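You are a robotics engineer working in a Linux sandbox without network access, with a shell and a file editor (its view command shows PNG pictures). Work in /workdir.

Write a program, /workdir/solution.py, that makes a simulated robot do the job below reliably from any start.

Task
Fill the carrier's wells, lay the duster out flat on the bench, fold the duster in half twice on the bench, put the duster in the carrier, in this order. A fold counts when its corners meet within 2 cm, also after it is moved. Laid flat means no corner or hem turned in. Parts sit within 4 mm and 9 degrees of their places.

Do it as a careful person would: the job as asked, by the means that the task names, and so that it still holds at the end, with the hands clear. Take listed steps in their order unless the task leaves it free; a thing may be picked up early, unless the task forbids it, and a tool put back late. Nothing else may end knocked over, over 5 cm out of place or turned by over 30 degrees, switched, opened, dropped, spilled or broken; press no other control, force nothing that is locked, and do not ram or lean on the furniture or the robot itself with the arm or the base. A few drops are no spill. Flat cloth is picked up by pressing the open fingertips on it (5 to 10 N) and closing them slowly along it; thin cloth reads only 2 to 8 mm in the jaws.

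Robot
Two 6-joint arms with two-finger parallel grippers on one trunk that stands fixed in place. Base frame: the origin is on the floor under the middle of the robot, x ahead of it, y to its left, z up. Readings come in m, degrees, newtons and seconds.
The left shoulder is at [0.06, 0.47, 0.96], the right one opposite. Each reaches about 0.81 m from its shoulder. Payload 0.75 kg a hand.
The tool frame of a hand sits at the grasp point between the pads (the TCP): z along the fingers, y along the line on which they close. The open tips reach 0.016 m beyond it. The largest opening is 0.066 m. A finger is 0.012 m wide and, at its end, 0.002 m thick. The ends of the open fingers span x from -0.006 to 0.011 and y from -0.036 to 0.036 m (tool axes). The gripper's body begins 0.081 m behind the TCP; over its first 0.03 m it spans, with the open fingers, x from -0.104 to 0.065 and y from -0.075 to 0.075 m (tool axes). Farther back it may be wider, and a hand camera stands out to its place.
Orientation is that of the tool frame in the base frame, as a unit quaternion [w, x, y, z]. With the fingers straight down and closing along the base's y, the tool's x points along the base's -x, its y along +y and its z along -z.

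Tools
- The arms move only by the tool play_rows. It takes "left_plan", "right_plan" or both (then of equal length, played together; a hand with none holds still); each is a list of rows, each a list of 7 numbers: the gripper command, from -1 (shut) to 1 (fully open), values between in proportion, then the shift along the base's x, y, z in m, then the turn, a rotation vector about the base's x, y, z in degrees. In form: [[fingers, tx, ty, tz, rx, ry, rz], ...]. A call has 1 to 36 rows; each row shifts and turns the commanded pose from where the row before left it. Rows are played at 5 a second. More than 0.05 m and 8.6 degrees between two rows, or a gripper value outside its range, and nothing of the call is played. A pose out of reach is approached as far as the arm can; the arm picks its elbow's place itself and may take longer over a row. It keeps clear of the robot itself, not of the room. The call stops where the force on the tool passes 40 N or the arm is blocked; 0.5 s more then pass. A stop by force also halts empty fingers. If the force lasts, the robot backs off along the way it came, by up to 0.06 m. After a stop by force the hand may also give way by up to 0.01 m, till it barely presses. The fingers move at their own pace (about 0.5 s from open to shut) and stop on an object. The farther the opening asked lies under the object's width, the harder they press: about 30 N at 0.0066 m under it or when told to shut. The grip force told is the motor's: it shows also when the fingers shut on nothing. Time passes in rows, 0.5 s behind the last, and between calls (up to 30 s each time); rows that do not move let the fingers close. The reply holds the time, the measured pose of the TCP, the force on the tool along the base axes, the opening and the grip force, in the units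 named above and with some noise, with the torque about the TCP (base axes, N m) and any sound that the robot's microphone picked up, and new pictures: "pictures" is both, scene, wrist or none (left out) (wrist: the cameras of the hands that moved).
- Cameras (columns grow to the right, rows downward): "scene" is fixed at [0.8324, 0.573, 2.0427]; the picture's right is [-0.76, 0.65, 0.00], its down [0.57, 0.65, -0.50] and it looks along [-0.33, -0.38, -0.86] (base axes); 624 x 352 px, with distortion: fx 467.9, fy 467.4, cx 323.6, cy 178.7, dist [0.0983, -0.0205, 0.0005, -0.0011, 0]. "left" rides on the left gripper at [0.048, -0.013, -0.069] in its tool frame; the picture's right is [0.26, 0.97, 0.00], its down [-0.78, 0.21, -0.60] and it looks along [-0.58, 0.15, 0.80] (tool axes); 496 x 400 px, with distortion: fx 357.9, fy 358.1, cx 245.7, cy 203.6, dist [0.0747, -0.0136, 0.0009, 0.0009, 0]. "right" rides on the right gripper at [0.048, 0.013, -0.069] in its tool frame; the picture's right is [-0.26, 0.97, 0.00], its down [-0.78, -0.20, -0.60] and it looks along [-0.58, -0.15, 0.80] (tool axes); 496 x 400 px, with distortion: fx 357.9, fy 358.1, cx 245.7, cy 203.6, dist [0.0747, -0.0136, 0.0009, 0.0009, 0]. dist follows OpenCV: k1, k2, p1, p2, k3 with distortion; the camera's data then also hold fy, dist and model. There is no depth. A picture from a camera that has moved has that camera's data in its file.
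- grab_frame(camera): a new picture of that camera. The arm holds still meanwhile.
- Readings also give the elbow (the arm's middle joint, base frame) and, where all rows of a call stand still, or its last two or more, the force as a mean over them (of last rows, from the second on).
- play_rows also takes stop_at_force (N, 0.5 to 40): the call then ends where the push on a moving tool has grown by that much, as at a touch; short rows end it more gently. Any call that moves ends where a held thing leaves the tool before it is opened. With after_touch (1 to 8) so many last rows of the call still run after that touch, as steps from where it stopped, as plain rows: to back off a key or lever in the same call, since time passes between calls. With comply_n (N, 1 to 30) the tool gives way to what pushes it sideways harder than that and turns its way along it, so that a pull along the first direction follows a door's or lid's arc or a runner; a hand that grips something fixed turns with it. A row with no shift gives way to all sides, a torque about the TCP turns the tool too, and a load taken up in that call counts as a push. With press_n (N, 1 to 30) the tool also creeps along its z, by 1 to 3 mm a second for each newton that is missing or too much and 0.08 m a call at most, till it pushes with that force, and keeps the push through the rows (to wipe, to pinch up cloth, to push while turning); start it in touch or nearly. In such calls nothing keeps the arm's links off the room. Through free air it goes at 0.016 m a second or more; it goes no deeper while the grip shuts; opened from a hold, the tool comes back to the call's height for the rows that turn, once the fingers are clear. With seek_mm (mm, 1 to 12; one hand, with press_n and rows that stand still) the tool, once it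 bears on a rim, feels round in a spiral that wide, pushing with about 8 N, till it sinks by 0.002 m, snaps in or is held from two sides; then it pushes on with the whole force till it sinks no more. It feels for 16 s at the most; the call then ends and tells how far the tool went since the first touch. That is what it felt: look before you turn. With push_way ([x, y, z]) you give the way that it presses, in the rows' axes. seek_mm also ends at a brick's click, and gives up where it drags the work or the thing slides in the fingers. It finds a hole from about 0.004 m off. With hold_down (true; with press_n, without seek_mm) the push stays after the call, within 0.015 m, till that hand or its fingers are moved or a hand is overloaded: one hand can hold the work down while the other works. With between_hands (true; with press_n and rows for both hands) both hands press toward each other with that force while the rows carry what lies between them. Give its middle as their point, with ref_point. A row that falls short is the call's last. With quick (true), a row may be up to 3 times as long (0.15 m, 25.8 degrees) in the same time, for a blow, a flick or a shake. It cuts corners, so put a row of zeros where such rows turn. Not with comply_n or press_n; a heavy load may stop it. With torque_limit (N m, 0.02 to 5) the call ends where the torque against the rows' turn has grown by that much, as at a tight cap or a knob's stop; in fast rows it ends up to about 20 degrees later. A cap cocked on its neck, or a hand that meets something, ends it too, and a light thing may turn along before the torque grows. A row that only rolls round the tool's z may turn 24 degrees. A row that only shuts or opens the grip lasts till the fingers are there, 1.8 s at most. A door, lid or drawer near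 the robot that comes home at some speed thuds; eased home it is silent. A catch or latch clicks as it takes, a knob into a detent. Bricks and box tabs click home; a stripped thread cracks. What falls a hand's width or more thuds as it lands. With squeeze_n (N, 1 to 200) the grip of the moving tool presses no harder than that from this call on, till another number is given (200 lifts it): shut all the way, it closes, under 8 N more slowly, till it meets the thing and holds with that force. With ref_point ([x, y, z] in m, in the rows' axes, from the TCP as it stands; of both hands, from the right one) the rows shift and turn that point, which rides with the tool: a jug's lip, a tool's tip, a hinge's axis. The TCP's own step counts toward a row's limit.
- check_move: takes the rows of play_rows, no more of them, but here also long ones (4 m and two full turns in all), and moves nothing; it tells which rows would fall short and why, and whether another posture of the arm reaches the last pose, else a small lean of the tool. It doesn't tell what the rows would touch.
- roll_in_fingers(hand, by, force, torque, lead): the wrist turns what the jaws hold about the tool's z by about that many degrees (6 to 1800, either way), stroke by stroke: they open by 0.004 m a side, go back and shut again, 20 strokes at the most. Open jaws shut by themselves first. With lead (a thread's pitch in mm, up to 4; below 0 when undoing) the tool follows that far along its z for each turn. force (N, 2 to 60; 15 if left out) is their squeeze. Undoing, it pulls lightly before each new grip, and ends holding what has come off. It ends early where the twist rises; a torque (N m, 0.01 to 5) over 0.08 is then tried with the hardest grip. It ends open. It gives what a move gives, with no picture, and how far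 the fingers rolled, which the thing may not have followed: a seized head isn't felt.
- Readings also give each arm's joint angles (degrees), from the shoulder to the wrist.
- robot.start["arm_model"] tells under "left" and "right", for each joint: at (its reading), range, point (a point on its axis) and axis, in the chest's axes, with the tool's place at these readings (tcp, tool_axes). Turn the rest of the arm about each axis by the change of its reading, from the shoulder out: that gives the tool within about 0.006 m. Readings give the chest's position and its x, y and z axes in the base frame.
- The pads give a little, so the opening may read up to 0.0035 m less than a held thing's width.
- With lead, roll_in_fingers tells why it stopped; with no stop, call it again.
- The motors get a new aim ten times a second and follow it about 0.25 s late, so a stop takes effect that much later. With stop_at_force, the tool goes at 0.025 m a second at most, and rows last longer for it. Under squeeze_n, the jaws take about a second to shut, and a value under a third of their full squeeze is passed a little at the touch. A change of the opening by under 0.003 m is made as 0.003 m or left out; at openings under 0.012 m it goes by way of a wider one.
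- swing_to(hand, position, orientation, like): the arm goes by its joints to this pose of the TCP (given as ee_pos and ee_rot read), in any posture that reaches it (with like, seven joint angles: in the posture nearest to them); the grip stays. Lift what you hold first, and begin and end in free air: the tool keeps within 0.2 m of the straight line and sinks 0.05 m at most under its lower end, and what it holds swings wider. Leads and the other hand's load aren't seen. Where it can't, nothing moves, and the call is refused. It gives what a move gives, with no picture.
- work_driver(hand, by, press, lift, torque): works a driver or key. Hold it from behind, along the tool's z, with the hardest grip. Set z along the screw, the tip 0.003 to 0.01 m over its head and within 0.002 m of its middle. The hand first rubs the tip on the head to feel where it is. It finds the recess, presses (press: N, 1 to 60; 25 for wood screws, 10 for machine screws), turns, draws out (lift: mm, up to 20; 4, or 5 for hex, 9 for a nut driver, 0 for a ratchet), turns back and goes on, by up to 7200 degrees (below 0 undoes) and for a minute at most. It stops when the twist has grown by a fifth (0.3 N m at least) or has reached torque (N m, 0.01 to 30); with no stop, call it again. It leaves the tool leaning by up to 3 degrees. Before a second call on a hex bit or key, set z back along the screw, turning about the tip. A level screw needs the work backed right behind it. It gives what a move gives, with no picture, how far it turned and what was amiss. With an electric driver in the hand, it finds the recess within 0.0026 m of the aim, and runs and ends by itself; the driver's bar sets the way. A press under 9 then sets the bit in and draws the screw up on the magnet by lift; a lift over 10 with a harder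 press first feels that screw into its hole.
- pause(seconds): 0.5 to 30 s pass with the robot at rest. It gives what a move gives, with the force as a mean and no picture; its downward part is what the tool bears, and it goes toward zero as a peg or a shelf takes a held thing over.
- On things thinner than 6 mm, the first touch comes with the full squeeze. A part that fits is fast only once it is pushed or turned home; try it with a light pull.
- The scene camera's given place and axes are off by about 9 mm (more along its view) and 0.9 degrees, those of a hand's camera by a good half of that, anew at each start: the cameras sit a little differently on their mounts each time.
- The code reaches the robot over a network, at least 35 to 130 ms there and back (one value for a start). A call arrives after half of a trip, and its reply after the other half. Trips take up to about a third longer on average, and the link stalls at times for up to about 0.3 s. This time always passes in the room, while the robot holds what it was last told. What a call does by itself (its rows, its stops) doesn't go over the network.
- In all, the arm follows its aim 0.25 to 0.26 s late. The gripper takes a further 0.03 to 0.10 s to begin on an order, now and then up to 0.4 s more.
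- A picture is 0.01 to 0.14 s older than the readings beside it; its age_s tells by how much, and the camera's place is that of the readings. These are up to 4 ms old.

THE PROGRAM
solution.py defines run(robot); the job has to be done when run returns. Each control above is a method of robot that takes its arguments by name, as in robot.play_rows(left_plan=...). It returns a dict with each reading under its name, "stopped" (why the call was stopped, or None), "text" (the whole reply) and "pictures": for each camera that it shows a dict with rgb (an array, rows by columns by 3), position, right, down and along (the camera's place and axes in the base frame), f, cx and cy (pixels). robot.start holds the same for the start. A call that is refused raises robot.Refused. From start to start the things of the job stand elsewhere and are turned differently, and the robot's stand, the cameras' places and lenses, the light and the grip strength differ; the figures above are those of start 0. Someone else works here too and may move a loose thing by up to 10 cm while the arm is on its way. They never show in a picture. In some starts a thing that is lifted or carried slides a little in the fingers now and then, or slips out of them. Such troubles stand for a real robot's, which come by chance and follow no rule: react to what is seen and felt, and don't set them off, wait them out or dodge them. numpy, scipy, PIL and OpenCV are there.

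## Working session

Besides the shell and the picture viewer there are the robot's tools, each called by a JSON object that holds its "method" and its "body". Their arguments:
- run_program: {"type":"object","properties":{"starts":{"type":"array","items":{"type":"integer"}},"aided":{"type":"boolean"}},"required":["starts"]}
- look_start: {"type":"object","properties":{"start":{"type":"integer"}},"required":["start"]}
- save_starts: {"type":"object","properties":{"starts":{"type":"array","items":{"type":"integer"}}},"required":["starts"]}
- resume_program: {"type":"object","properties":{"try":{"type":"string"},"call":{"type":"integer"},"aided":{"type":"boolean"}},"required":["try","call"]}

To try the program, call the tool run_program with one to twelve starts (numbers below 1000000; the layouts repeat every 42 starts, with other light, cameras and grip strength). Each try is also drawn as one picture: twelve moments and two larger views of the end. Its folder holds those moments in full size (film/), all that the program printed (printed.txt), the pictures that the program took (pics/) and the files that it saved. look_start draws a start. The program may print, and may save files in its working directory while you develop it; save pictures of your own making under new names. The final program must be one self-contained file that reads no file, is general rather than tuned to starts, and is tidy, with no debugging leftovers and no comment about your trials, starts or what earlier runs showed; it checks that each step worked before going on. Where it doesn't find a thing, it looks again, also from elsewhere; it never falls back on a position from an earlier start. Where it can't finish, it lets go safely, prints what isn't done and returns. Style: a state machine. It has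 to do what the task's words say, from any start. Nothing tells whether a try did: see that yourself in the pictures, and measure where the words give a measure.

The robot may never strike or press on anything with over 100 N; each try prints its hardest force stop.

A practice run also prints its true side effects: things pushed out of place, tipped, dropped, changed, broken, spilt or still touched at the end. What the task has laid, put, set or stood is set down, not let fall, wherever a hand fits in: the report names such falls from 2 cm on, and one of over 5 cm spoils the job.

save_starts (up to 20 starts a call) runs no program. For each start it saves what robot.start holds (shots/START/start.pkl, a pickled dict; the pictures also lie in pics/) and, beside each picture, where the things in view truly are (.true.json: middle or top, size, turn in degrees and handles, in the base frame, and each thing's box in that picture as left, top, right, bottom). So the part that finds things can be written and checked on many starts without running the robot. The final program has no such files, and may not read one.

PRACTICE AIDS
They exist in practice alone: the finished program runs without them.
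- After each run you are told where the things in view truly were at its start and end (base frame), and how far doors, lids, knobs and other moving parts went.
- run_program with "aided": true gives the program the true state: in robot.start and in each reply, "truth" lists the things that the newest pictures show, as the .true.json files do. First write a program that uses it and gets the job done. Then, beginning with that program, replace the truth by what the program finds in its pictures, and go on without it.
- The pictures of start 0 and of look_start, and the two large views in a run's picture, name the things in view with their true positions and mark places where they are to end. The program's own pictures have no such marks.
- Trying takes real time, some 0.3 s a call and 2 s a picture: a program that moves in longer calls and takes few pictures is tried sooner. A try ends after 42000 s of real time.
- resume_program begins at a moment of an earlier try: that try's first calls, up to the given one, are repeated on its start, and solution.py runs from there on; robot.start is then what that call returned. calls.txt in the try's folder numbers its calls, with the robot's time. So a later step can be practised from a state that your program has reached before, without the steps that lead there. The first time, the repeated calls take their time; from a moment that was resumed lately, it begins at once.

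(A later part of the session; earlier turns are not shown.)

View /workdir/dev/v.png

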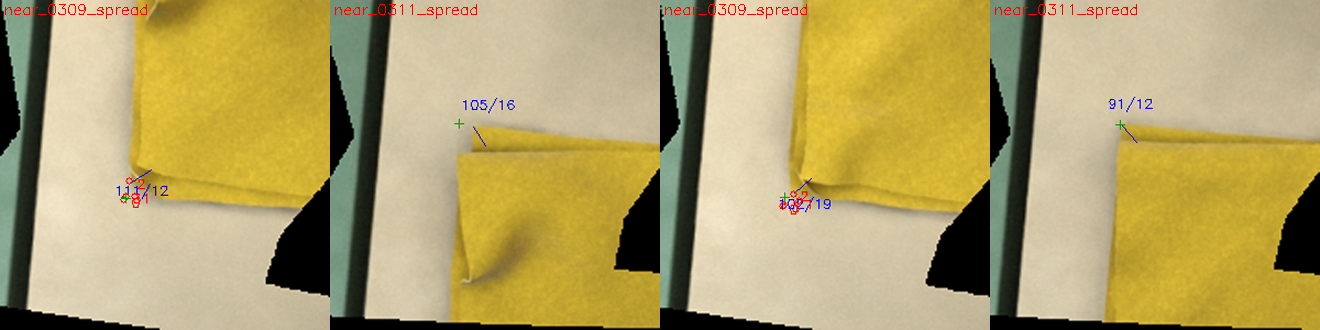

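```bash
cd /workdir/dev; ls; cat g_job.py
```

```text
__pycache__
a_core.py
b_sight.py
build.py
c_parts.py
cal.pkl
cal2.pkl
crop.py
d_setup.py
devjob.py
devutil.py
e_cloth.py
ed.py
f.sh
f_flat.py
g.sh
g_job.py
geo.py
head.txt
lib0.py
m0.png
m1.png
m2.png
m3.png
mont.py
moved.py
mp.py
oc.py
old
q.sh
replay.py
rings.py
s.sh
sc.py
show.sh
shown.sh
sol_cloth.py
sol_f2.py
sol_parts.py
sol_whole.py
t1.py
t10.py
t11.py
t12.py
t13.py
t14.py
t15.py
t16.py
t17.py
t18.py
t19.py
t2.py
t20.py
t21.py
t3.py
t30.py
t31.py
t32.py
t33.py
t34.py
t35.py
t36.py
t37.py
t38.py
t4.py
t40.py
t41.py
t42.py
t43.py
t44.py
t45.py
t46.py
t47.py
t48.py
t5.py
t50.py
t51.py
t52.py
t53.py
t54.py
t55.py
t56.py
t57.py
t58.py
t59.py
t6.py
t60.py
t61.py
t7.py
t8.py
t9.py
tab.py
v.png
v2.png
vc.py
vw.py
x_along.py
x_cloth.py
x_cloth_old.py
x_corner.py
x_crease.py
x_f2.py
x_face.py
x_fold.py
x_in.py
x_modes.py
x_pack.py
x_parts.py
x_pin.py
x_pinch.py
x_saw.py
x_strip.py
x_swing.py
x_two.py
from e_cloth import *


# ---------------------------------------------------------------- the state machine

class Job:
    """Each state is a method that does one step, checks it and returns the next state."""

    patience = 6000     # seconds

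    def __init__(self, robot):
        self.rig = Rig(robot)
        self.calibration = Calibration(self.rig)
        self.parts = make_parts()
        self.waiting = list(self.parts)
        self.held = self.goals = None       # the carried part in the tool frame, and where it may go
        self.outline = self.expected = None     # the duster as last seen, and where to look for it next
        self.folds = None       # as last seen, since it lay flat; None: it has to be laid out
        self.layings = 0        # moves to lay it out; each leaves its corners a little rounder
        self.hands = ClothHands(self.rig)
        self.opener = Opener(self.hands)
        self.setbacks = collections.Counter()       # of each state, in a row
        self.calibrated = self.parts_seen = self.stowed = self.stuck = False

    @property
    def carrier(self):
        return self.calibration.carrier

    def run(self, state):
        while state is not None:
            try:
                done, state = state, state()
                self.setbacks[done] = 0
            except (Setback, self.rig.robot.Refused) as setback:
                print(f"{state.__name__}: {setback}")
                self.setbacks[state] += 1
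                self.stuck = self.stuck or self.setbacks[state] > 7
                state = {self.recover: self.open_hands, self.open_hands: None, self.finish: None}.get(state, self.recover)
            if state == self.resume and (self.stuck or self.rig.reply["time"] > self.patience):
                state = self.finish
        self.report()

    def resume(self):
        """With empty hands: on to the first step that is not done."""
        if not self.calibrated:
            return self.get_ready
        if self.waiting:
            return self.take_part if self.parts_seen else self.find_parts
        return self.inspect_duster

    def recover(self):
        """After a setback: set down what is held."""
        self.parts_seen = False
        if self.hands.holds:
            self.hands.put_down()
        else:
            let_go(self.rig)
        return self.open_hands

    def open_hands(self):
        rig = self.rig
        for arm in rig.arms:
            if arm.width < GAPE - 0.01:
                rig.set_grip(arm, GAPE)
            if self.waiting:
                rise(rig, arm)
            else:
                rig.move({arm: clear_of_bench(arm)}, speed=0.1)
        self.hands.holds.clear()
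        return self.resume

    def finish(self):
        park(self.rig, *self.rig.arms)

    def report(self):
        undone = [f"the {part.name} is not in its well" for part in self.waiting]
        if self.folds != 2:
            undone.append("the duster is not laid flat and folded twice" if self.folds is None else "the duster is not folded twice")
        if not self.stowed:
            undone.append("the duster is not in the carrier")
        print("Not done: " + "; ".join(undone) + "." if undone else "Done.")

    def get_ready(self):
        rig = self.rig
        park(rig, rig.left, rig.right)
        guess = guess_carrier(rig)
        for arm, angles in ((rig.right, RIGHT_ANGLES), (rig.left, LEFT_ANGLES)):
            calibrate_fingers(rig, self.calibration, arm)
            calibrate_arm(rig, self.calibration, arm, guess, angles)
            park(rig, arm)
        self.calibrated = True
        return self.resume

    # -------- the wells

    def solids(self, part, margin=0.0):
        return carrier_solids(self.carrier) + [solid(other, margin if other in self.waiting else margin / 2)
                                               for other in self.parts if other is not part and other.frame is not None]

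    def find_parts(self):
        """Look over the bench round the carrier until every loose part has been seen."""
        scores = dict.fromkeys(self.waiting, SURE)
        spots = [part.middle for part in self.waiting[:1] if part.frame is not None] + list(apply(self.carrier, [
            (0.2, 0.11, 0.03), (0.2, 0.0, 0.03), (0.2, -0.11, 0.03), (0.04, 0.07, 0), (0.02, -0.11, 0), (0.2, 0.22, 0),
            (0.3, 0.1, 0), (0.3, -0.1, 0), (0.2, -0.24, 0), (0.0, -0.25, 0), (-0.06, 0.07, 0), (0.02, 0.26, 0)]))
        for number, spot in enumerate(spots):
            view, maps = look_down(self.rig, self.rig.right, spot, 0.34, -0.7 * self.rig.right.toward(spot))
            for part in self.waiting:
                if scores[part] < 0.68:
                    scores[part] = part.find(view, maps, scores[part], part.handled or number > 2)
            if min(scores.values()) > (0.55 if number < 5 else SURE):
                break
        for part in self.waiting:
            if scores[part] == SURE:
                part.frame = None
        self.waiting.sort(key=lambda part: part.frame is None)
        self.parts_seen = True
        return self.take_part

    def take_part(self):
        rig, arm, part = self.rig, self.rig.right, self.waiting[0]
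        if part.frame is None:
            raise Setback(f"the {part.name} is not found")
        view, maps = look_down(rig, arm, part.middle, 0.21, -0.5 * arm.toward(part.middle))
        score = part.find(view, maps, SURE)
        if score == SURE:
            raise Setback(f"the {part.name} is no longer where it was seen")
        well, part.handled = well_frame(self.carrier, part.name), True
        if length(apply(part.frame, UP * part.height) - apply(well, UP * part.height)) < 0.008:
            return self.check_part
        print(part.name, 'score %.2f' % score, part.frame[:3, 3], part.frame[:3, 2], part.fallen)  # DEV
        hold, self.goals = plan_move(arm, part, self.carrier, self.solids(part, 0.003))
        if hold is None:
            self.waiting.append(self.waiting.pop(0))
            raise Setback(f"there is no room to take the {part.name}")
        grasp(rig, arm, part, hold)
        self.held = in_fingers(rig, arm, part, inverse(hold))
        return self.place_part

    def place_part(self):
        """Stand the part in its well or, where the grip does not allow that, in the compartment to take it anew."""
        rig, arm, part = self.rig, self.rig.right, self.waiting[0]
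        aside = apply(self.carrier, COMPARTMENT)
        for goals in (self.goals, standing_aside(self.carrier, True), [part.frame]):
            _, goal = cheapest(arm, part, goals, inverse(self.held), SPARE / 2, self.solids(part))
            if goal is not None:
                way_ = plan_carry(arm, part, self.held, goal @ inverse(self.held), self.solids(part, 0.012), aside)
                for leg in (way_[0], way_[1:], shifted(goal @ inverse(self.held), UP * 0.038)):
                    rig.move({arm: leg}, speed=0.1)
                    still_held(arm, part)
                self.held = in_fingers(rig, arm, part, self.held)
                if set_down(rig, arm, part, self.held, goal):
                    part.frame, part.fallen = goal, bool(goal[2, 2] < 0.5)
                    return self.check_part if length(gap(goal, well_frame(self.carrier, part.name))[3:]) < 0.005 else self.resume
        raise Setback(f"the {part.name} cannot be set down")

    def check_part(self):
        part = self.waiting[0]
        spot = 0.6 * part.middle + 0.4 * apply(self.carrier, WELLS_MIDDLE)
        for yaw in (0, 30):
            view, maps = look_down(self.rig, self.rig.right, spot, 0.26, yaw - 0.7 * self.rig.right.toward(spot))
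            follow_carrier(self.calibration, view)
            if seated(part, view, maps, well_frame(self.carrier, part.name)):
                self.waiting.pop(0)
                return self.resume
        raise Setback(f"the {part.name} is not seen in its well")

    # -------- the duster

    def neat_folds(self):
        """How often the duster is seen to be neatly folded; None if it is not, nor lies flat within reach."""
        outline = self.outline
        folds = outline.folds({0: 0.004, 1: 0.005, 2: 0.012}.get(self.folds, min(0.0008 * self.layings, 0.007)))
        if folds == 0 and self.hands.overhang(outline.rim).max() > 0:
            return None
        for index, most in {1: ((0, 0.031), (3, 0.031)), 2: ((3, 0.0165),)}.get(folds, ()):
            if corner_spread(self.rig, outline.corners(), index) > most:
                return None
        return folds

    def inspect_duster(self):
        """See how the duster lies, and go on with the step that it is ready for."""
        self.hands.carrier, self.hands.solids = self.carrier, self.solids(None)
        self.outline = find_duster(self.rig, self.carrier, self.expected)
        self.expected, folds = self.outline.middle, self.neat_folds()
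        draw(self.rig, self.outline, str(folds))  # DEV
        if self.folds is not None:
            self.opener.begin(folded=self.outline.area < 0.4 * SIDE ** 2)
        self.folds = folds if not folds or self.folds is not None and folds <= self.folds + 1 else None
        self.stowed = abs(apply(inverse(self.carrier), self.outline.rim) - COMPARTMENT)[:, :2].max() < 0.115
        checkpoint(self)  # DEV
        if self.stowed and self.folds == 2:
            return self.check_wells
        step = {None: self.open_duster, 0: self.fold_first, 1: self.fold_second, 2: self.stow_duster}[self.folds]
        if step != self.open_duster and self.setbacks[step] > 3:
            self.setbacks[step], self.folds = 0, None
            self.opener.begin(folded=True)
            return self.open_duster
        return step

    def open_duster(self):
        self.layings += 1
        self.opener.step(self.outline)
        self.expected = apply(lane(self.carrier, 0.275, -0.01), (0.15, 0.15, 0))
        return self.resume

    def fold_first(self):
        tips, corners = self.outline.tips(), self.outline.corners()
        self.hands.take_hem(*(min(tips, key=lambda tip: length(tip.point - corner)) for corner in corners[[0, 3]]))
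        self.hands.fold_square()
        self.expected = at_height((self.rig.left.tip + self.rig.right.tip) / 2, BENCH) + (SIDE / 4, 0, 0)
        return self.resume

    def fold_second(self):
        corners = self.outline.corners()
        if not self.hands.strip_at_hand(corners):
            self.hands.shift_strip(corners)
        else:
            self.hands.fold_strip(corners)
            self.expected = (self.expected + corners[2:].mean(0)) / 2
        return self.resume

    def stow_duster(self):
        corners, place, behind = self.outline.corners(), self.hands.loading_place(), self.carrier[:3, 1]
        middle = apply(self.carrier, COMPARTMENT)
        if length(self.outline.middle - middle) < 0.1:
            self.hands.shift_packet(self.rig.right, corners + UP * FLOOR, middle - SIDE / 4 * behind)
        elif not self.hands.crease_at_hand(corners):
            self.hands.shift_packet(self.rig.left, corners, place)
            self.expected = place + SIDE / 4 * behind
        else:
            self.hands.stow_packet(corners)
            self.expected = middle
        return self.resume

    def check_wells(self):
        """At the end: see that every part still stands in its well."""
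        arm, spot, missed = self.rig.right, apply(self.carrier, WELLS_MIDDLE), self.parts
        for yaw in (0, 30, -30):
            view, maps = look_down(self.rig, arm, spot, 0.28, yaw - 0.7 * arm.toward(spot))
            follow_carrier(self.calibration, view)
            missed = [part for part in missed if not seated(part, view, maps, well_frame(self.carrier, part.name))]
            if not missed:
                return self.finish
        self.waiting = missed
        raise Setback(f"the {missed[0].name} is no longer seen in its well")


def run(robot):
    job = Job(robot)
    job.run(job.resume)
```

```bash
cd /workdir/dev; cat e_cloth.py | head -420
```

```text
from c_parts import *


# ---------------------------------------------------------------- seeing the duster

SIDE = 0.335        # of the square duster
STEP = 0.008        # the least change of shade in a millimetre that marks a hem


def yellowness(view):
    """Above zero where the picture shows the duster's colour."""
    red, green, blue = np.moveaxis(blur(view.rgb, 0.7), -1, 0)
    hue = np.minimum(green - 0.62 * red, 1.08 * red - green) / (green + 12)
    strength = (green - blue) / (green + 20)
    pale = view.clear & (strength < 0.27) & (hue > 0) & (green > 90)
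    bench = np.percentile(strength[pale], 70) if pale.sum() > 500 else 0.17
    return np.minimum(strength - bench - 0.13, 2 * hue)


def straight(points):
    """The line on the bench (a x + b y + c = 0) that fits these points."""
    dx, dy, x, y = cv2.fitLine(np.float32(points[:, :2] * 1000), cv2.DIST_HUBER, 3, 1e-2, 1e-3).ravel()
    return np.array([-dy, dx, (dy * x - dx * y) / 1000])


def crossing(first, second):
    x, y, w = np.cross(first, second)
    return np.array([x / (w or 1e-9), y / (w or 1e-9), BENCH])


Tip = collections.namedtuple("Tip", "point inward angle index")


class Outline:
    """The duster from straight above, pieced together from views."""

    def __init__(self, middle, half, step=0.002, height=BENCH + 0.003):
        self.grid, self.height = Grid(middle[:2] - half, middle[:2] + half, step), height
        self.colour = np.full(self.grid.shape, -0.2, np.float32)
        self.shade, self.creases = np.zeros((2, *self.grid.shape), np.float32)
        self.known = np.zeros(self.grid.shape, bool)
        self.mask = self.known.copy()
        self.field = np.full(self.grid.shape, -1.0)
        self.rim = np.zeros((0, 3))

    def add(self, view):
        colour, seen = self.grid.unwarp(view, yellowness(view), self.height)
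        shade = self.grid.unwarp(view, np.log(blur(view.rgb[..., 0], 1.5) + 10), self.height)[0]
        fresh = seen & ~self.known
        self.colour[fresh], self.shade[fresh], self.known = colour[fresh], shade[fresh], self.known | seen
        self.creases[fresh] = np.hypot(*np.gradient(shade, self.grid.step))[fresh]
        patches, count = ndimage.label(ndimage.binary_opening(self.colour > 0))
        if count:
            disc = cv2.getStructuringElement(cv2.MORPH_ELLIPSE, (int(0.018 / self.grid.step) | 1,) * 2)
            largest = np.uint8(patches == np.bincount(patches.ravel())[1:].argmax() + 1)
            self.mask = ndimage.binary_fill_holes(cv2.morphologyEx(largest, cv2.MORPH_CLOSE, disc))
            self.field = ndimage.distance_transform_edt(self.mask) - ndimage.distance_transform_edt(~self.mask)
            contour = max(cv2.findContours(np.uint8(self.mask), cv2.RETR_EXTERNAL, cv2.CHAIN_APPROX_NONE)[0], key=len)
            self.rim = np.c_[self.grid.place(contour[:, 0, ::-1]), np.full(len(contour), BENCH)]
        return self

    @property
    def area(self):
        return self.mask.sum() * self.grid.step ** 2

    @property
    def middle(self):
        return at_height(self.grid.place(np.argwhere(self.mask).mean(0)), BENCH)

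    @property
    def rumpled(self):
        """The area that is sharply creased, away from the hems."""
        return ((self.creases > 25) & (self.field * self.grid.step > 0.022)).sum() * self.grid.step ** 2

    def read(self, raster, points):
        return sample(raster, self.grid.cells(np.atleast_2d(points))[..., ::-1])

    def depth(self, points):
        """How far inside the outline these points lie."""
        return self.read(self.field, points) * self.grid.step

    def unseen(self):
        """The middle of the longest stretch where the duster runs out of the views, or None."""
        edges, count = ndimage.label(self.mask & ndimage.binary_dilation(~self.known, iterations=2), np.ones((3, 3)))
        if not count:
            return None
        cells = np.argwhere(edges == np.bincount(edges.ravel())[1:].argmax() + 1)
        return at_height(self.grid.place(cells.mean(0)), BENCH)

    def tips(self, reach=0.03):
        """The corners of the outline."""
        if len(self.rim) * self.grid.step < 4 * reach:
            return []
        along = np.r_[0, np.cumsum(length(np.diff(self.rim, axis=0, append=self.rim[:1])))]

        def at(distances):
            return np.stack([np.interp(distances, along[:-1], c, period=along[-1]) for c in self.rim.T], -1)
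        back, ahead = unit(at(along[:-1] - reach) - self.rim), unit(at(along[:-1] + reach) - self.rim)
        angles = np.degrees(np.arccos(np.clip((back * ahead).sum(1), -1, 1)))
        inward = unit(back + ahead)
        window = int(1.5 * reach / self.grid.step) | 1
        hidden = self.read(np.float32(ndimage.binary_dilation(~self.known, iterations=2, border_value=1)), self.rim)
        hidden = ndimage.maximum_filter1d(hidden, window, mode="wrap") > 0
        angles[hidden | (self.depth(self.rim + inward * reach / 3) < 0)] = 180
        angles += np.linspace(0, 1e-3, len(angles))     # breaks ties
        sharpest = ndimage.minimum_filter1d(angles, window, mode="wrap")
        return [Tip(self.rim[i], inward[i], angles[i], i) for i in np.flatnonzero((angles == sharpest) & (angles < 135))]

    def sharpened(self, tip):
        """The tip where its two flanks meet, if they are straight enough for that."""
        for first, last in ((0.014, 0.07), (0.007, 0.04)):
            offsets = np.arange(first / self.grid.step, last / self.grid.step).astype(int)
            flanks = [self.rim[(tip.index + side * offsets) % len(self.rim)] for side in (1, -1)]
            lines = [straight(flank) for flank in flanks]
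            point, bent = crossing(*lines), max((flank[:, :2] @ line[:2]).std() for flank, line in zip(flanks, lines))
            if length(point - tip.point) < 0.85 * first and bent < 0.0012:
                back, ahead = (unit(flank.mean(0) - point) for flank in flanks)
                return Tip(point, unit(back + ahead), np.degrees(np.arccos(back @ ahead)), tip.index)
        return tip

    def roughness(self, tip):
        """How creased the cloth looks behind a tip."""
        points = np.array([tip.point + distance * way(bearing(tip.inward) + angle)
                           for distance in np.arange(0.012, 0.06, 0.003) for angle in range(-40, 41, 5)])
        points = points[self.depth(points) > 0.007]
        return self.read(self.creases, points).mean() if len(points) else np.inf

    def bulge(self, first, second):
        """How far the outline between two tips strays from the straight line."""
        rim = np.roll(self.rim, -first.index, 0) - first.point
        offsets, split = abs(rim @ np.cross(UP, unit(second.point - first.point))), second.index - first.index
        return min(offsets[:split].max(), offsets[split:].max())

    def offset(self, point, inward, half=0.008):
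        """How far inward of a point the duster begins, along a short stretch of its edge; NaN if that is not seen."""
        offsets, found = np.arange(-0.05, 0.05, 0.0005), []
        for aside in np.arange(-half, half, 0.002):
            line = point + aside * np.cross(UP, inward) + offsets[:, None] * inward
            entry = (self.depth(line) > 0).argmax()
            if entry >= 6 and self.read(np.float32(self.known), line[entry - 6]) > 0.99:
                found.append(offsets[entry])
        return np.median(found) if len(found) > 2 else np.nan

    def top_hem(self, point, inward, half=0.012):
        """How far inward of a point the innermost hem runs. It shows as a sharp step in the shade."""
        offsets = np.arange(-0.015, 0.05, 0.001)
        fan = point + np.arange(-half, half, 0.001)[:, None, None] * np.cross(UP, inward) + offsets[:, None] * inward
        entries = (self.depth(fan) > 0).argmax(1)[:, None]
        shade = np.take_along_axis(self.read(self.shade, fan), np.clip(np.arange(len(offsets)), entries + 3, len(offsets) - 1), 1)
        sharp, smooth = (abs(ndimage.gaussian_filter(shade, (3, width), (0, 1))) for width in (0.7, 3))
        return np.median(np.where(sharp - smooth > STEP, offsets - 0.001, offsets[entries]).max(1))

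    def spread(self, corner, first, second):
        """How far apart the corners of the layers are seen to lie, where sides of these directions meet."""
        top = corner + self.top_hem(corner + 0.033 * first, second) * second + self.top_hem(corner + 0.033 * second, first) * first
        blunt = self.top_hem(top, unit(first + second), 0.005) - 0.0025
        top = top + unit(first + second) * (blunt if 0.002 < blunt < 0.016 else 0)      # its tip may be tucked under
        rim = np.vstack([top, self.rim[length(self.rim - corner) < 0.05]])
        points = rim[[0, (rim @ (first + 0.4 * second)).argmin(), (rim @ (second + 0.4 * first)).argmin()]]
        return length(points[:, None] - points).max()

    def corners(self):
        """Where the four sides, taken as straight, meet: near right, far right, far left, near left."""
        corners = np.c_[cv2.boxPoints(cv2.minAreaRect(np.float32(self.rim[:, :2]))), np.full(4, BENCH)]
        corners = corners[np.argsort([bearing(corner - corners.mean(0)) for corner in corners])]
        corners = np.roll(corners, -np.argmax(unit(np.roll(corners, -1, 0) - corners)[:, 0]), 0)
        lines = []
        for first, second in zip(corners, np.roll(corners, -1, 0)):
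            inward = np.cross(UP, unit(second - first))
            fan = np.linspace(first, second, 30)[4:-4, None] + np.arange(-0.005, 0.1, 0.0005)[:, None] * inward
            lines.append(straight(fan[np.arange(len(fan)), (self.depth(fan) > 0).argmax(1)]))
        return np.array([crossing(lines[i - 1], lines[i]) for i in range(4)])

    def folds(self, allowance=0.0):
        """0, 1 or 2 where this is the outline of the duster flat, or neatly folded so often; else None."""
        if self.area < SIDE ** 2 / 5:
            return None
        corners = self.corners()
        sides = length(corners - np.roll(corners, -1, 0))
        strays = self.depth(np.linspace(corners, np.roll(corners, -1, 0), 40)[2:-2])
        print('   SHAPE area %.4f sides' % self.area, (sides * 1e3).round(), 'corners', (self.depth(corners) * 1e3).round(), 'strays', (strays.min(0) * 1e3).round(), (strays.max(0) * 1e3).round(), 'at', corners[0, :2])  # DEV
        if self.depth(corners).min() < -0.012 - allowance or abs(strays).max() > 0.011 + allowance:
            return None
        for folds, shares, most in ((0, (1, 1), 0.012), (1, (0.5, 1), 0.009), (2, (0.5, 0.5), 0.009)):
            excess = sides - SIDE * np.tile(shares, 2)
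            if excess.min() > -0.014 - allowance / 2 and excess.max() < most + allowance / 2:
                return None if folds == 2 and self.rumpled > 4e-4 else folds
        return None


def overhead(arm, point, distance, yaw=0.0):
    """A pose that shows a point from as steeply above as the arm can reach."""
    toward, best = arm.toward(point), None
    for spot, lean in itertools.product((-0.15, -0.3), range(-25, 45, 5)):
        tool = arm.aiming(hand(toward + yaw, lean, toward), point, distance, (0.0, spot))
        steepness = unit(apply(tool, arm.mount[:3, 3]) - point)[2] + 0.1 * spot
        if (best is None or steepness > best[0]) and tool[2, 3] > BENCH + 0.09 and arm.stretch(tool) < 0.95 \
                and arm.reaches(tool):
            best = steepness, tool
    return viewpoint(arm, point, distance) if best is None else best[1]


def onlooker(rig, point):
    """The arm that is to look at a point. The other one gets out of its way."""
    arm = rig.left if point[1] > -0.08 else rig.right
    park(rig, rig.other(arm))
    return arm


def survey(rig, expected):
    """Look until the whole outline of the duster has been seen. Returns None if it is not there."""
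    arm, outline, aim = onlooker(rig, expected), Outline(expected, 0.55), expected
    for sway in (0, 0, 0, 15, -15, 0):
        rig.move({arm: [clear_of_bench(arm), overhead(arm, aim, 0.46, sway)]}, speed=0.3, grips={arm: 1})
        outline.add(rig.look(arm))
        if outline.area < 0.002:
            return None
        edge = outline.unseen()
        if edge is None:
            break
        aim = edge + 0.04 * unit(edge - outline.middle)
    return outline


def close_look(rig, arm, point):
    """The outline round a point, from just above it."""
    rig.move({arm: [clear_of_bench(arm), overhead(arm, point, 0.24)]}, speed=0.25, grips={arm: 1})
    return Outline(point, 0.09, 0.001).add(rig.look(arm))


def corner_spread(rig, corners, index):
    """From close by: how far apart the layers lie at one corner of the folded duster."""
    corner, arm = corners[index], onlooker(rig, corners.mean(0))
    first, second = unit(corners[[index - 1, index - 3]] - corner)
    outline = close_look(rig, arm, corner + 0.02 * (first + second))
    draw(rig, outline, 'spread', [corner]); print('   SPREAD %d %.0f' % (index, 1e3 * outline.spread(corner, first, second)))  # DEV
    return outline.spread(corner, first, second)


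def find_duster(rig, carrier, expected):
    """The duster's outline: looked for where it is expected, then from the scene camera, then along the bench."""
    outline = None if expected is None else survey(rig, expected)
    if outline is None:
        park(rig, *rig.arms)
        rough = Outline(carrier[:3, 3], 0.9, 0.004).add(rig.look_scene())
        spots = [rough.middle] if rough.area > 0.005 else []
        for spot in spots + list(apply(carrier, [(0.05, 0.4, 0), (0.05, 0.1, 0), (0.3, 0.4, 0), (0.05, 0.65, 0)])):
            outline = outline or survey(rig, spot)
    if outline is None:
        raise Setback("the duster is not found")
    return outline


# ---------------------------------------------------------------- taking hold of the duster

DOWN = [0, 0, -1]
GAPE = 0.036        # the opening for letting go
LIP = 0.008         # between a hem and the fingertip that stands on the bench beside it
MARGIN = 0.008      # between a corner's hold and the hem that it carries
SCOOP = 0.028       # how far a finger goes under the folded duster's crease
NEAREST = 0.252     # the least x at which a hand on the bench keeps clear of the robot's stand
HELD = 0.0008       # least opening of fingers that hold cloth

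# A way to pinch: the opening, how closely the hand follows the inner finger, by how many degrees it tilts onto the
# outer finger, and the width above which the fingers are stuck on a fold whose inner layers are loose.
Pinch = collections.namedtuple("Pinch", "opening follow tilt most", defaults=(0.0, 0.0, OPENING))
ONE_PLY, TWO_PLY = Pinch(0.036, 0.7, 3.2), Pinch(0.045, 1.0, 3.2, 0.007)

# Where a hold was taken, the bearings (from the hand's yaw) of the hem that it carries and of the way out of the
# cloth, and how much of that hem's length it takes up.
Hold = collections.namedtuple("Hold", "tool hem outward inset", defaults=(0.0, 90.0, 0.034))


def edge_hold(tool, inward):
    return Hold(tool, outward=bearing(-inward) - bearing(tool[:3, 1]) + 90)


def yaw_of(arm):
    """The hand's yaw, were it stood upright."""
    axis = np.cross(arm.tool[:3, 2], -UP)
    return bearing(turn(unit(axis) * np.arccos(-arm.tool[2, 2])) @ arm.tool[:3, 1]) - 90


def easiest(arm, tools, suits=lambda tool: True, easy=0.93):
    """The first pose well within reach, else the least stretched one within reach at all, else None."""
    for tool in sorted(tools, key=lambda tool: max(arm.stretch(tool), easy)):
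        if arm.stretch(tool) < 0.965 and suits(tool) and arm.reaches(tool):
            return tool
    return None


def has_room(tool, opening, solids):
    """Whether a hand with its fingertips near the bench keeps clear of the robot's stand and of the solids."""
    points = apply(tool, hand_points(opening))
    points[:, 2] = np.maximum(points[:, 2], BENCH + 0.005)
    return min(tool[0, 3], backed(tool, 0.12)[0, 3]) > NEAREST and clearance(points, solids) > 0.003


def aloft(arm, point, rotation, easy=0.93):
    """A pose with the fingertips at a point, leaning out of a rotation as far as the reach needs, or None."""
    most = 43 + 400 * np.clip(point[2] - BENCH - 0.02, 0, 0.1)
    tools = [holding(tilted(rotation, way(arm.toward(point)), lean), point) for lean in (*np.arange(0, most, 2.5), -10, -20, -30)]
    return easiest(arm, tools, lambda tool: tool[2, 2] < -np.cos(np.radians(most)), easy)


def tilted(rotation, toward, degrees):
    """The rotation with the fingertips pointing that much farther along a level direction."""
    return turn(np.cross(toward, UP) * np.radians(degrees)) @ rotation


def raised(arm, height):
    tool = aloft(arm, arm.tip + UP * height, arm.tool[:3, :3])
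    return backed(arm.tool, height) if tool is None else tool


def clear_of_bench(arm, height=0.12):
    if arm.tip[2] > BENCH + height:
        return arm.tool
    tool = aloft(arm, at_height(arm.tip, BENCH + height), hand(yaw_of(arm)))
    return backed(arm.tool, height) if tool is None else tool


def hand_solid(tool, margin):
    """The gripper's body as an obstacle for the other hand."""
    return tool @ pose(position=(-0.02, 0, -0.25)), np.array([0.085, 0.075, 0.11]), margin


def over_hem(arm, point, inward, solids, style, freedom=20):
    """A pose with one fingertip on the cloth and the other on the bench beside the hem, or None."""
    toward, tools = arm.toward(point), []
    for change, lean in itertools.product(sorted(range(-freedom, freedom + 1, 10), key=abs), (*range(0, 46, 5), -15)):
        closing = way(bearing(inward) + change)
        rotation = tilted(hand(toward + wrap(bearing(closing) + 90 - toward, 180), lean), closing, style.tilt)
        tools.append(holding(rotation, point + (style.opening / 2 - LIP) * closing))
    return easiest(arm, tools, lambda tool: has_room(tool, style.opening, solids)
                   and arm.reaches(pinching(tool, inward, style, 0.01)))


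def pinching(tool, inward, style, width):
    """The pose of a hand that began its pinch at this one, when its fingers have come to that width."""
    closing = np.sign(tool[:3, 1] @ inward) * unit(at_height(tool[:3, 1], 0))
    return shifted(tool, style.follow * (style.opening - width) / 2 * closing)


def scooping(point, inward, tilt, width):
    """The pose of a hand that tilts onto its outer finger, with that finger's tip at a point."""
    return holding(hand(bearing(inward) - 90, tilt, bearing(inward)), point, TIP - (0, width / 2, 0))


def sawing(arm, point, inward, solids):
    """Poses that work a fingertip under the crease at a point, or None. It saws along the crease so as to drag no cloth in."""
    sways = 0.012 * np.r_[0, np.tile([1, 0, -1, 0], 5)]
    points = point + np.outer(np.linspace(-0.02, SCOOP, len(sways)), inward) + np.outer(sways, np.cross(inward, UP))
    for change, first in itertools.product((0, -8, 8, -16), (36, 39, 42, 45, 33)):
        tools = [scooping(at, way(bearing(inward) + change), tilt, OPENING) for at, tilt in zip(points, np.linspace(first, first + 8, len(points)))]
        if has_room(tools[0], OPENING, solids) and arm.reaches(tools[0]) and easiest(arm, tools[-1:]) is not None:
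            return tools
    return None


def over_corner(arm, tip, other, solids):
    """A pose for pinching a tip, its way into the cloth, and the way of the hem that runs toward another point.

    The fingers close along that hem if the arm can reach so, else across it."""
    side = np.sign(np.cross(tip.inward, other - tip.point)[2]) or 1.0
    along = way(bearing(tip.inward) + side * min(tip.angle, 100) / 2)
    across = side * np.cross(along, UP)
    tool = over_hem(arm, tip.point + MARGIN * across, along, solids, ONE_PLY)
    if tool is not None:
        return tool, along, along
    return over_hem(arm, tip.point + 0.018 * along, across, solids, ONE_PLY, 30), across, along


def lane(carrier, *least):
    """A frame for the work between the carrier and the bench's left end; the duster's near right corner is to lie at its origin."""
    frame = holding(spin(min(bearing(carrier[:3, 0]), 0.0)), apply(carrier, (0.215, 0.228, 0)), np.array([SIDE, 0, 0]))
    least = np.minimum(least, (np.inf, apply(carrier, (-0.1, 0.345, 0))[1]))
    return shifted(frame, frame[:3, :2] @ np.maximum(least - frame[:2, 3], 0))


class ClothHands:
    """What the hands can do with the duster. Each step raises a Setback where it fails."""

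    def __init__(self, rig):
        self.rig, self.left, self.right = rig, rig.left, rig.right
        self.holds = {}
        self.carrier, self.solids = None, []

    def press_on(self, arm, tool, opening, force):
        """Bring the fingertips down to a pose and press them on what lies there."""
        if tool is None:
            raise Setback("a place on the duster is out of reach")
        rig = self.rig
        rig.move({arm: [shifted(tool, UP * 0.08), shifted(tool, UP * 0.045)]}, grips={arm: order(opening)}, squeeze_n=200)
        rig.move({arm: shifted(tool, UP * 0.025)}, speed=0.08)
        rig.move({arm: shifted(tool, UP * 0.009)}, speed=0.06)
        if length(gap(arm.tool, shifted(tool, UP * 0.009))[3:]) > 0.012:
            raise Setback("the hand did not get to the duster")
        rig.play({arm: [None] * 6}, press_n=force, push_way=DOWN)

    def slide(self, arm, tools, opening):
        """Press on the duster at the first pose and slide it, with all its layers, to the last."""
        if any(tool is None for tool in tools):
            raise Setback("a place is out of reach")
        self.press_on(arm, tools[0], opening, 3)
        if tools[1:]:
            lows = [apply(tool, hand_points(opening))[:, 2].min() for tool in (arm.tool, *tools[1:])]
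            self.rig.move({arm: [shifted(tool, UP * (lows[0] - low)) for tool, low in zip(tools[1:], lows[1:])]},
                          speed=0.05, press_n=3, push_way=DOWN)
            note(self.rig, 'SLID', arm, tools[-1])  # DEV
        self.rig.move({arm: raised(arm, 0.05)}, speed=0.1)

    def pinch(self, arm, tool, inward, style):
        """Press the fingertips on the cloth, close them slowly along it and lift; without a good hold, smooth it out again."""
        rig = self.rig
        self.press_on(arm, tool, style.opening, 7)
        widths = np.r_[np.arange(style.opening, 0.006, -0.005), 0, 0]
        tools = [pinching(tool, inward, style, max(width, 0.004)) for width in widths]
        rows = [np.r_[order(width), step[3:], 0, 0, 0].tolist() for width, step in zip(widths[1:], map(gap, tools, tools[1:]))]
        rig.take(rig.robot.play_rows(**{arm.side + "_plan": rows}, press_n=7, push_way=DOWN))
```

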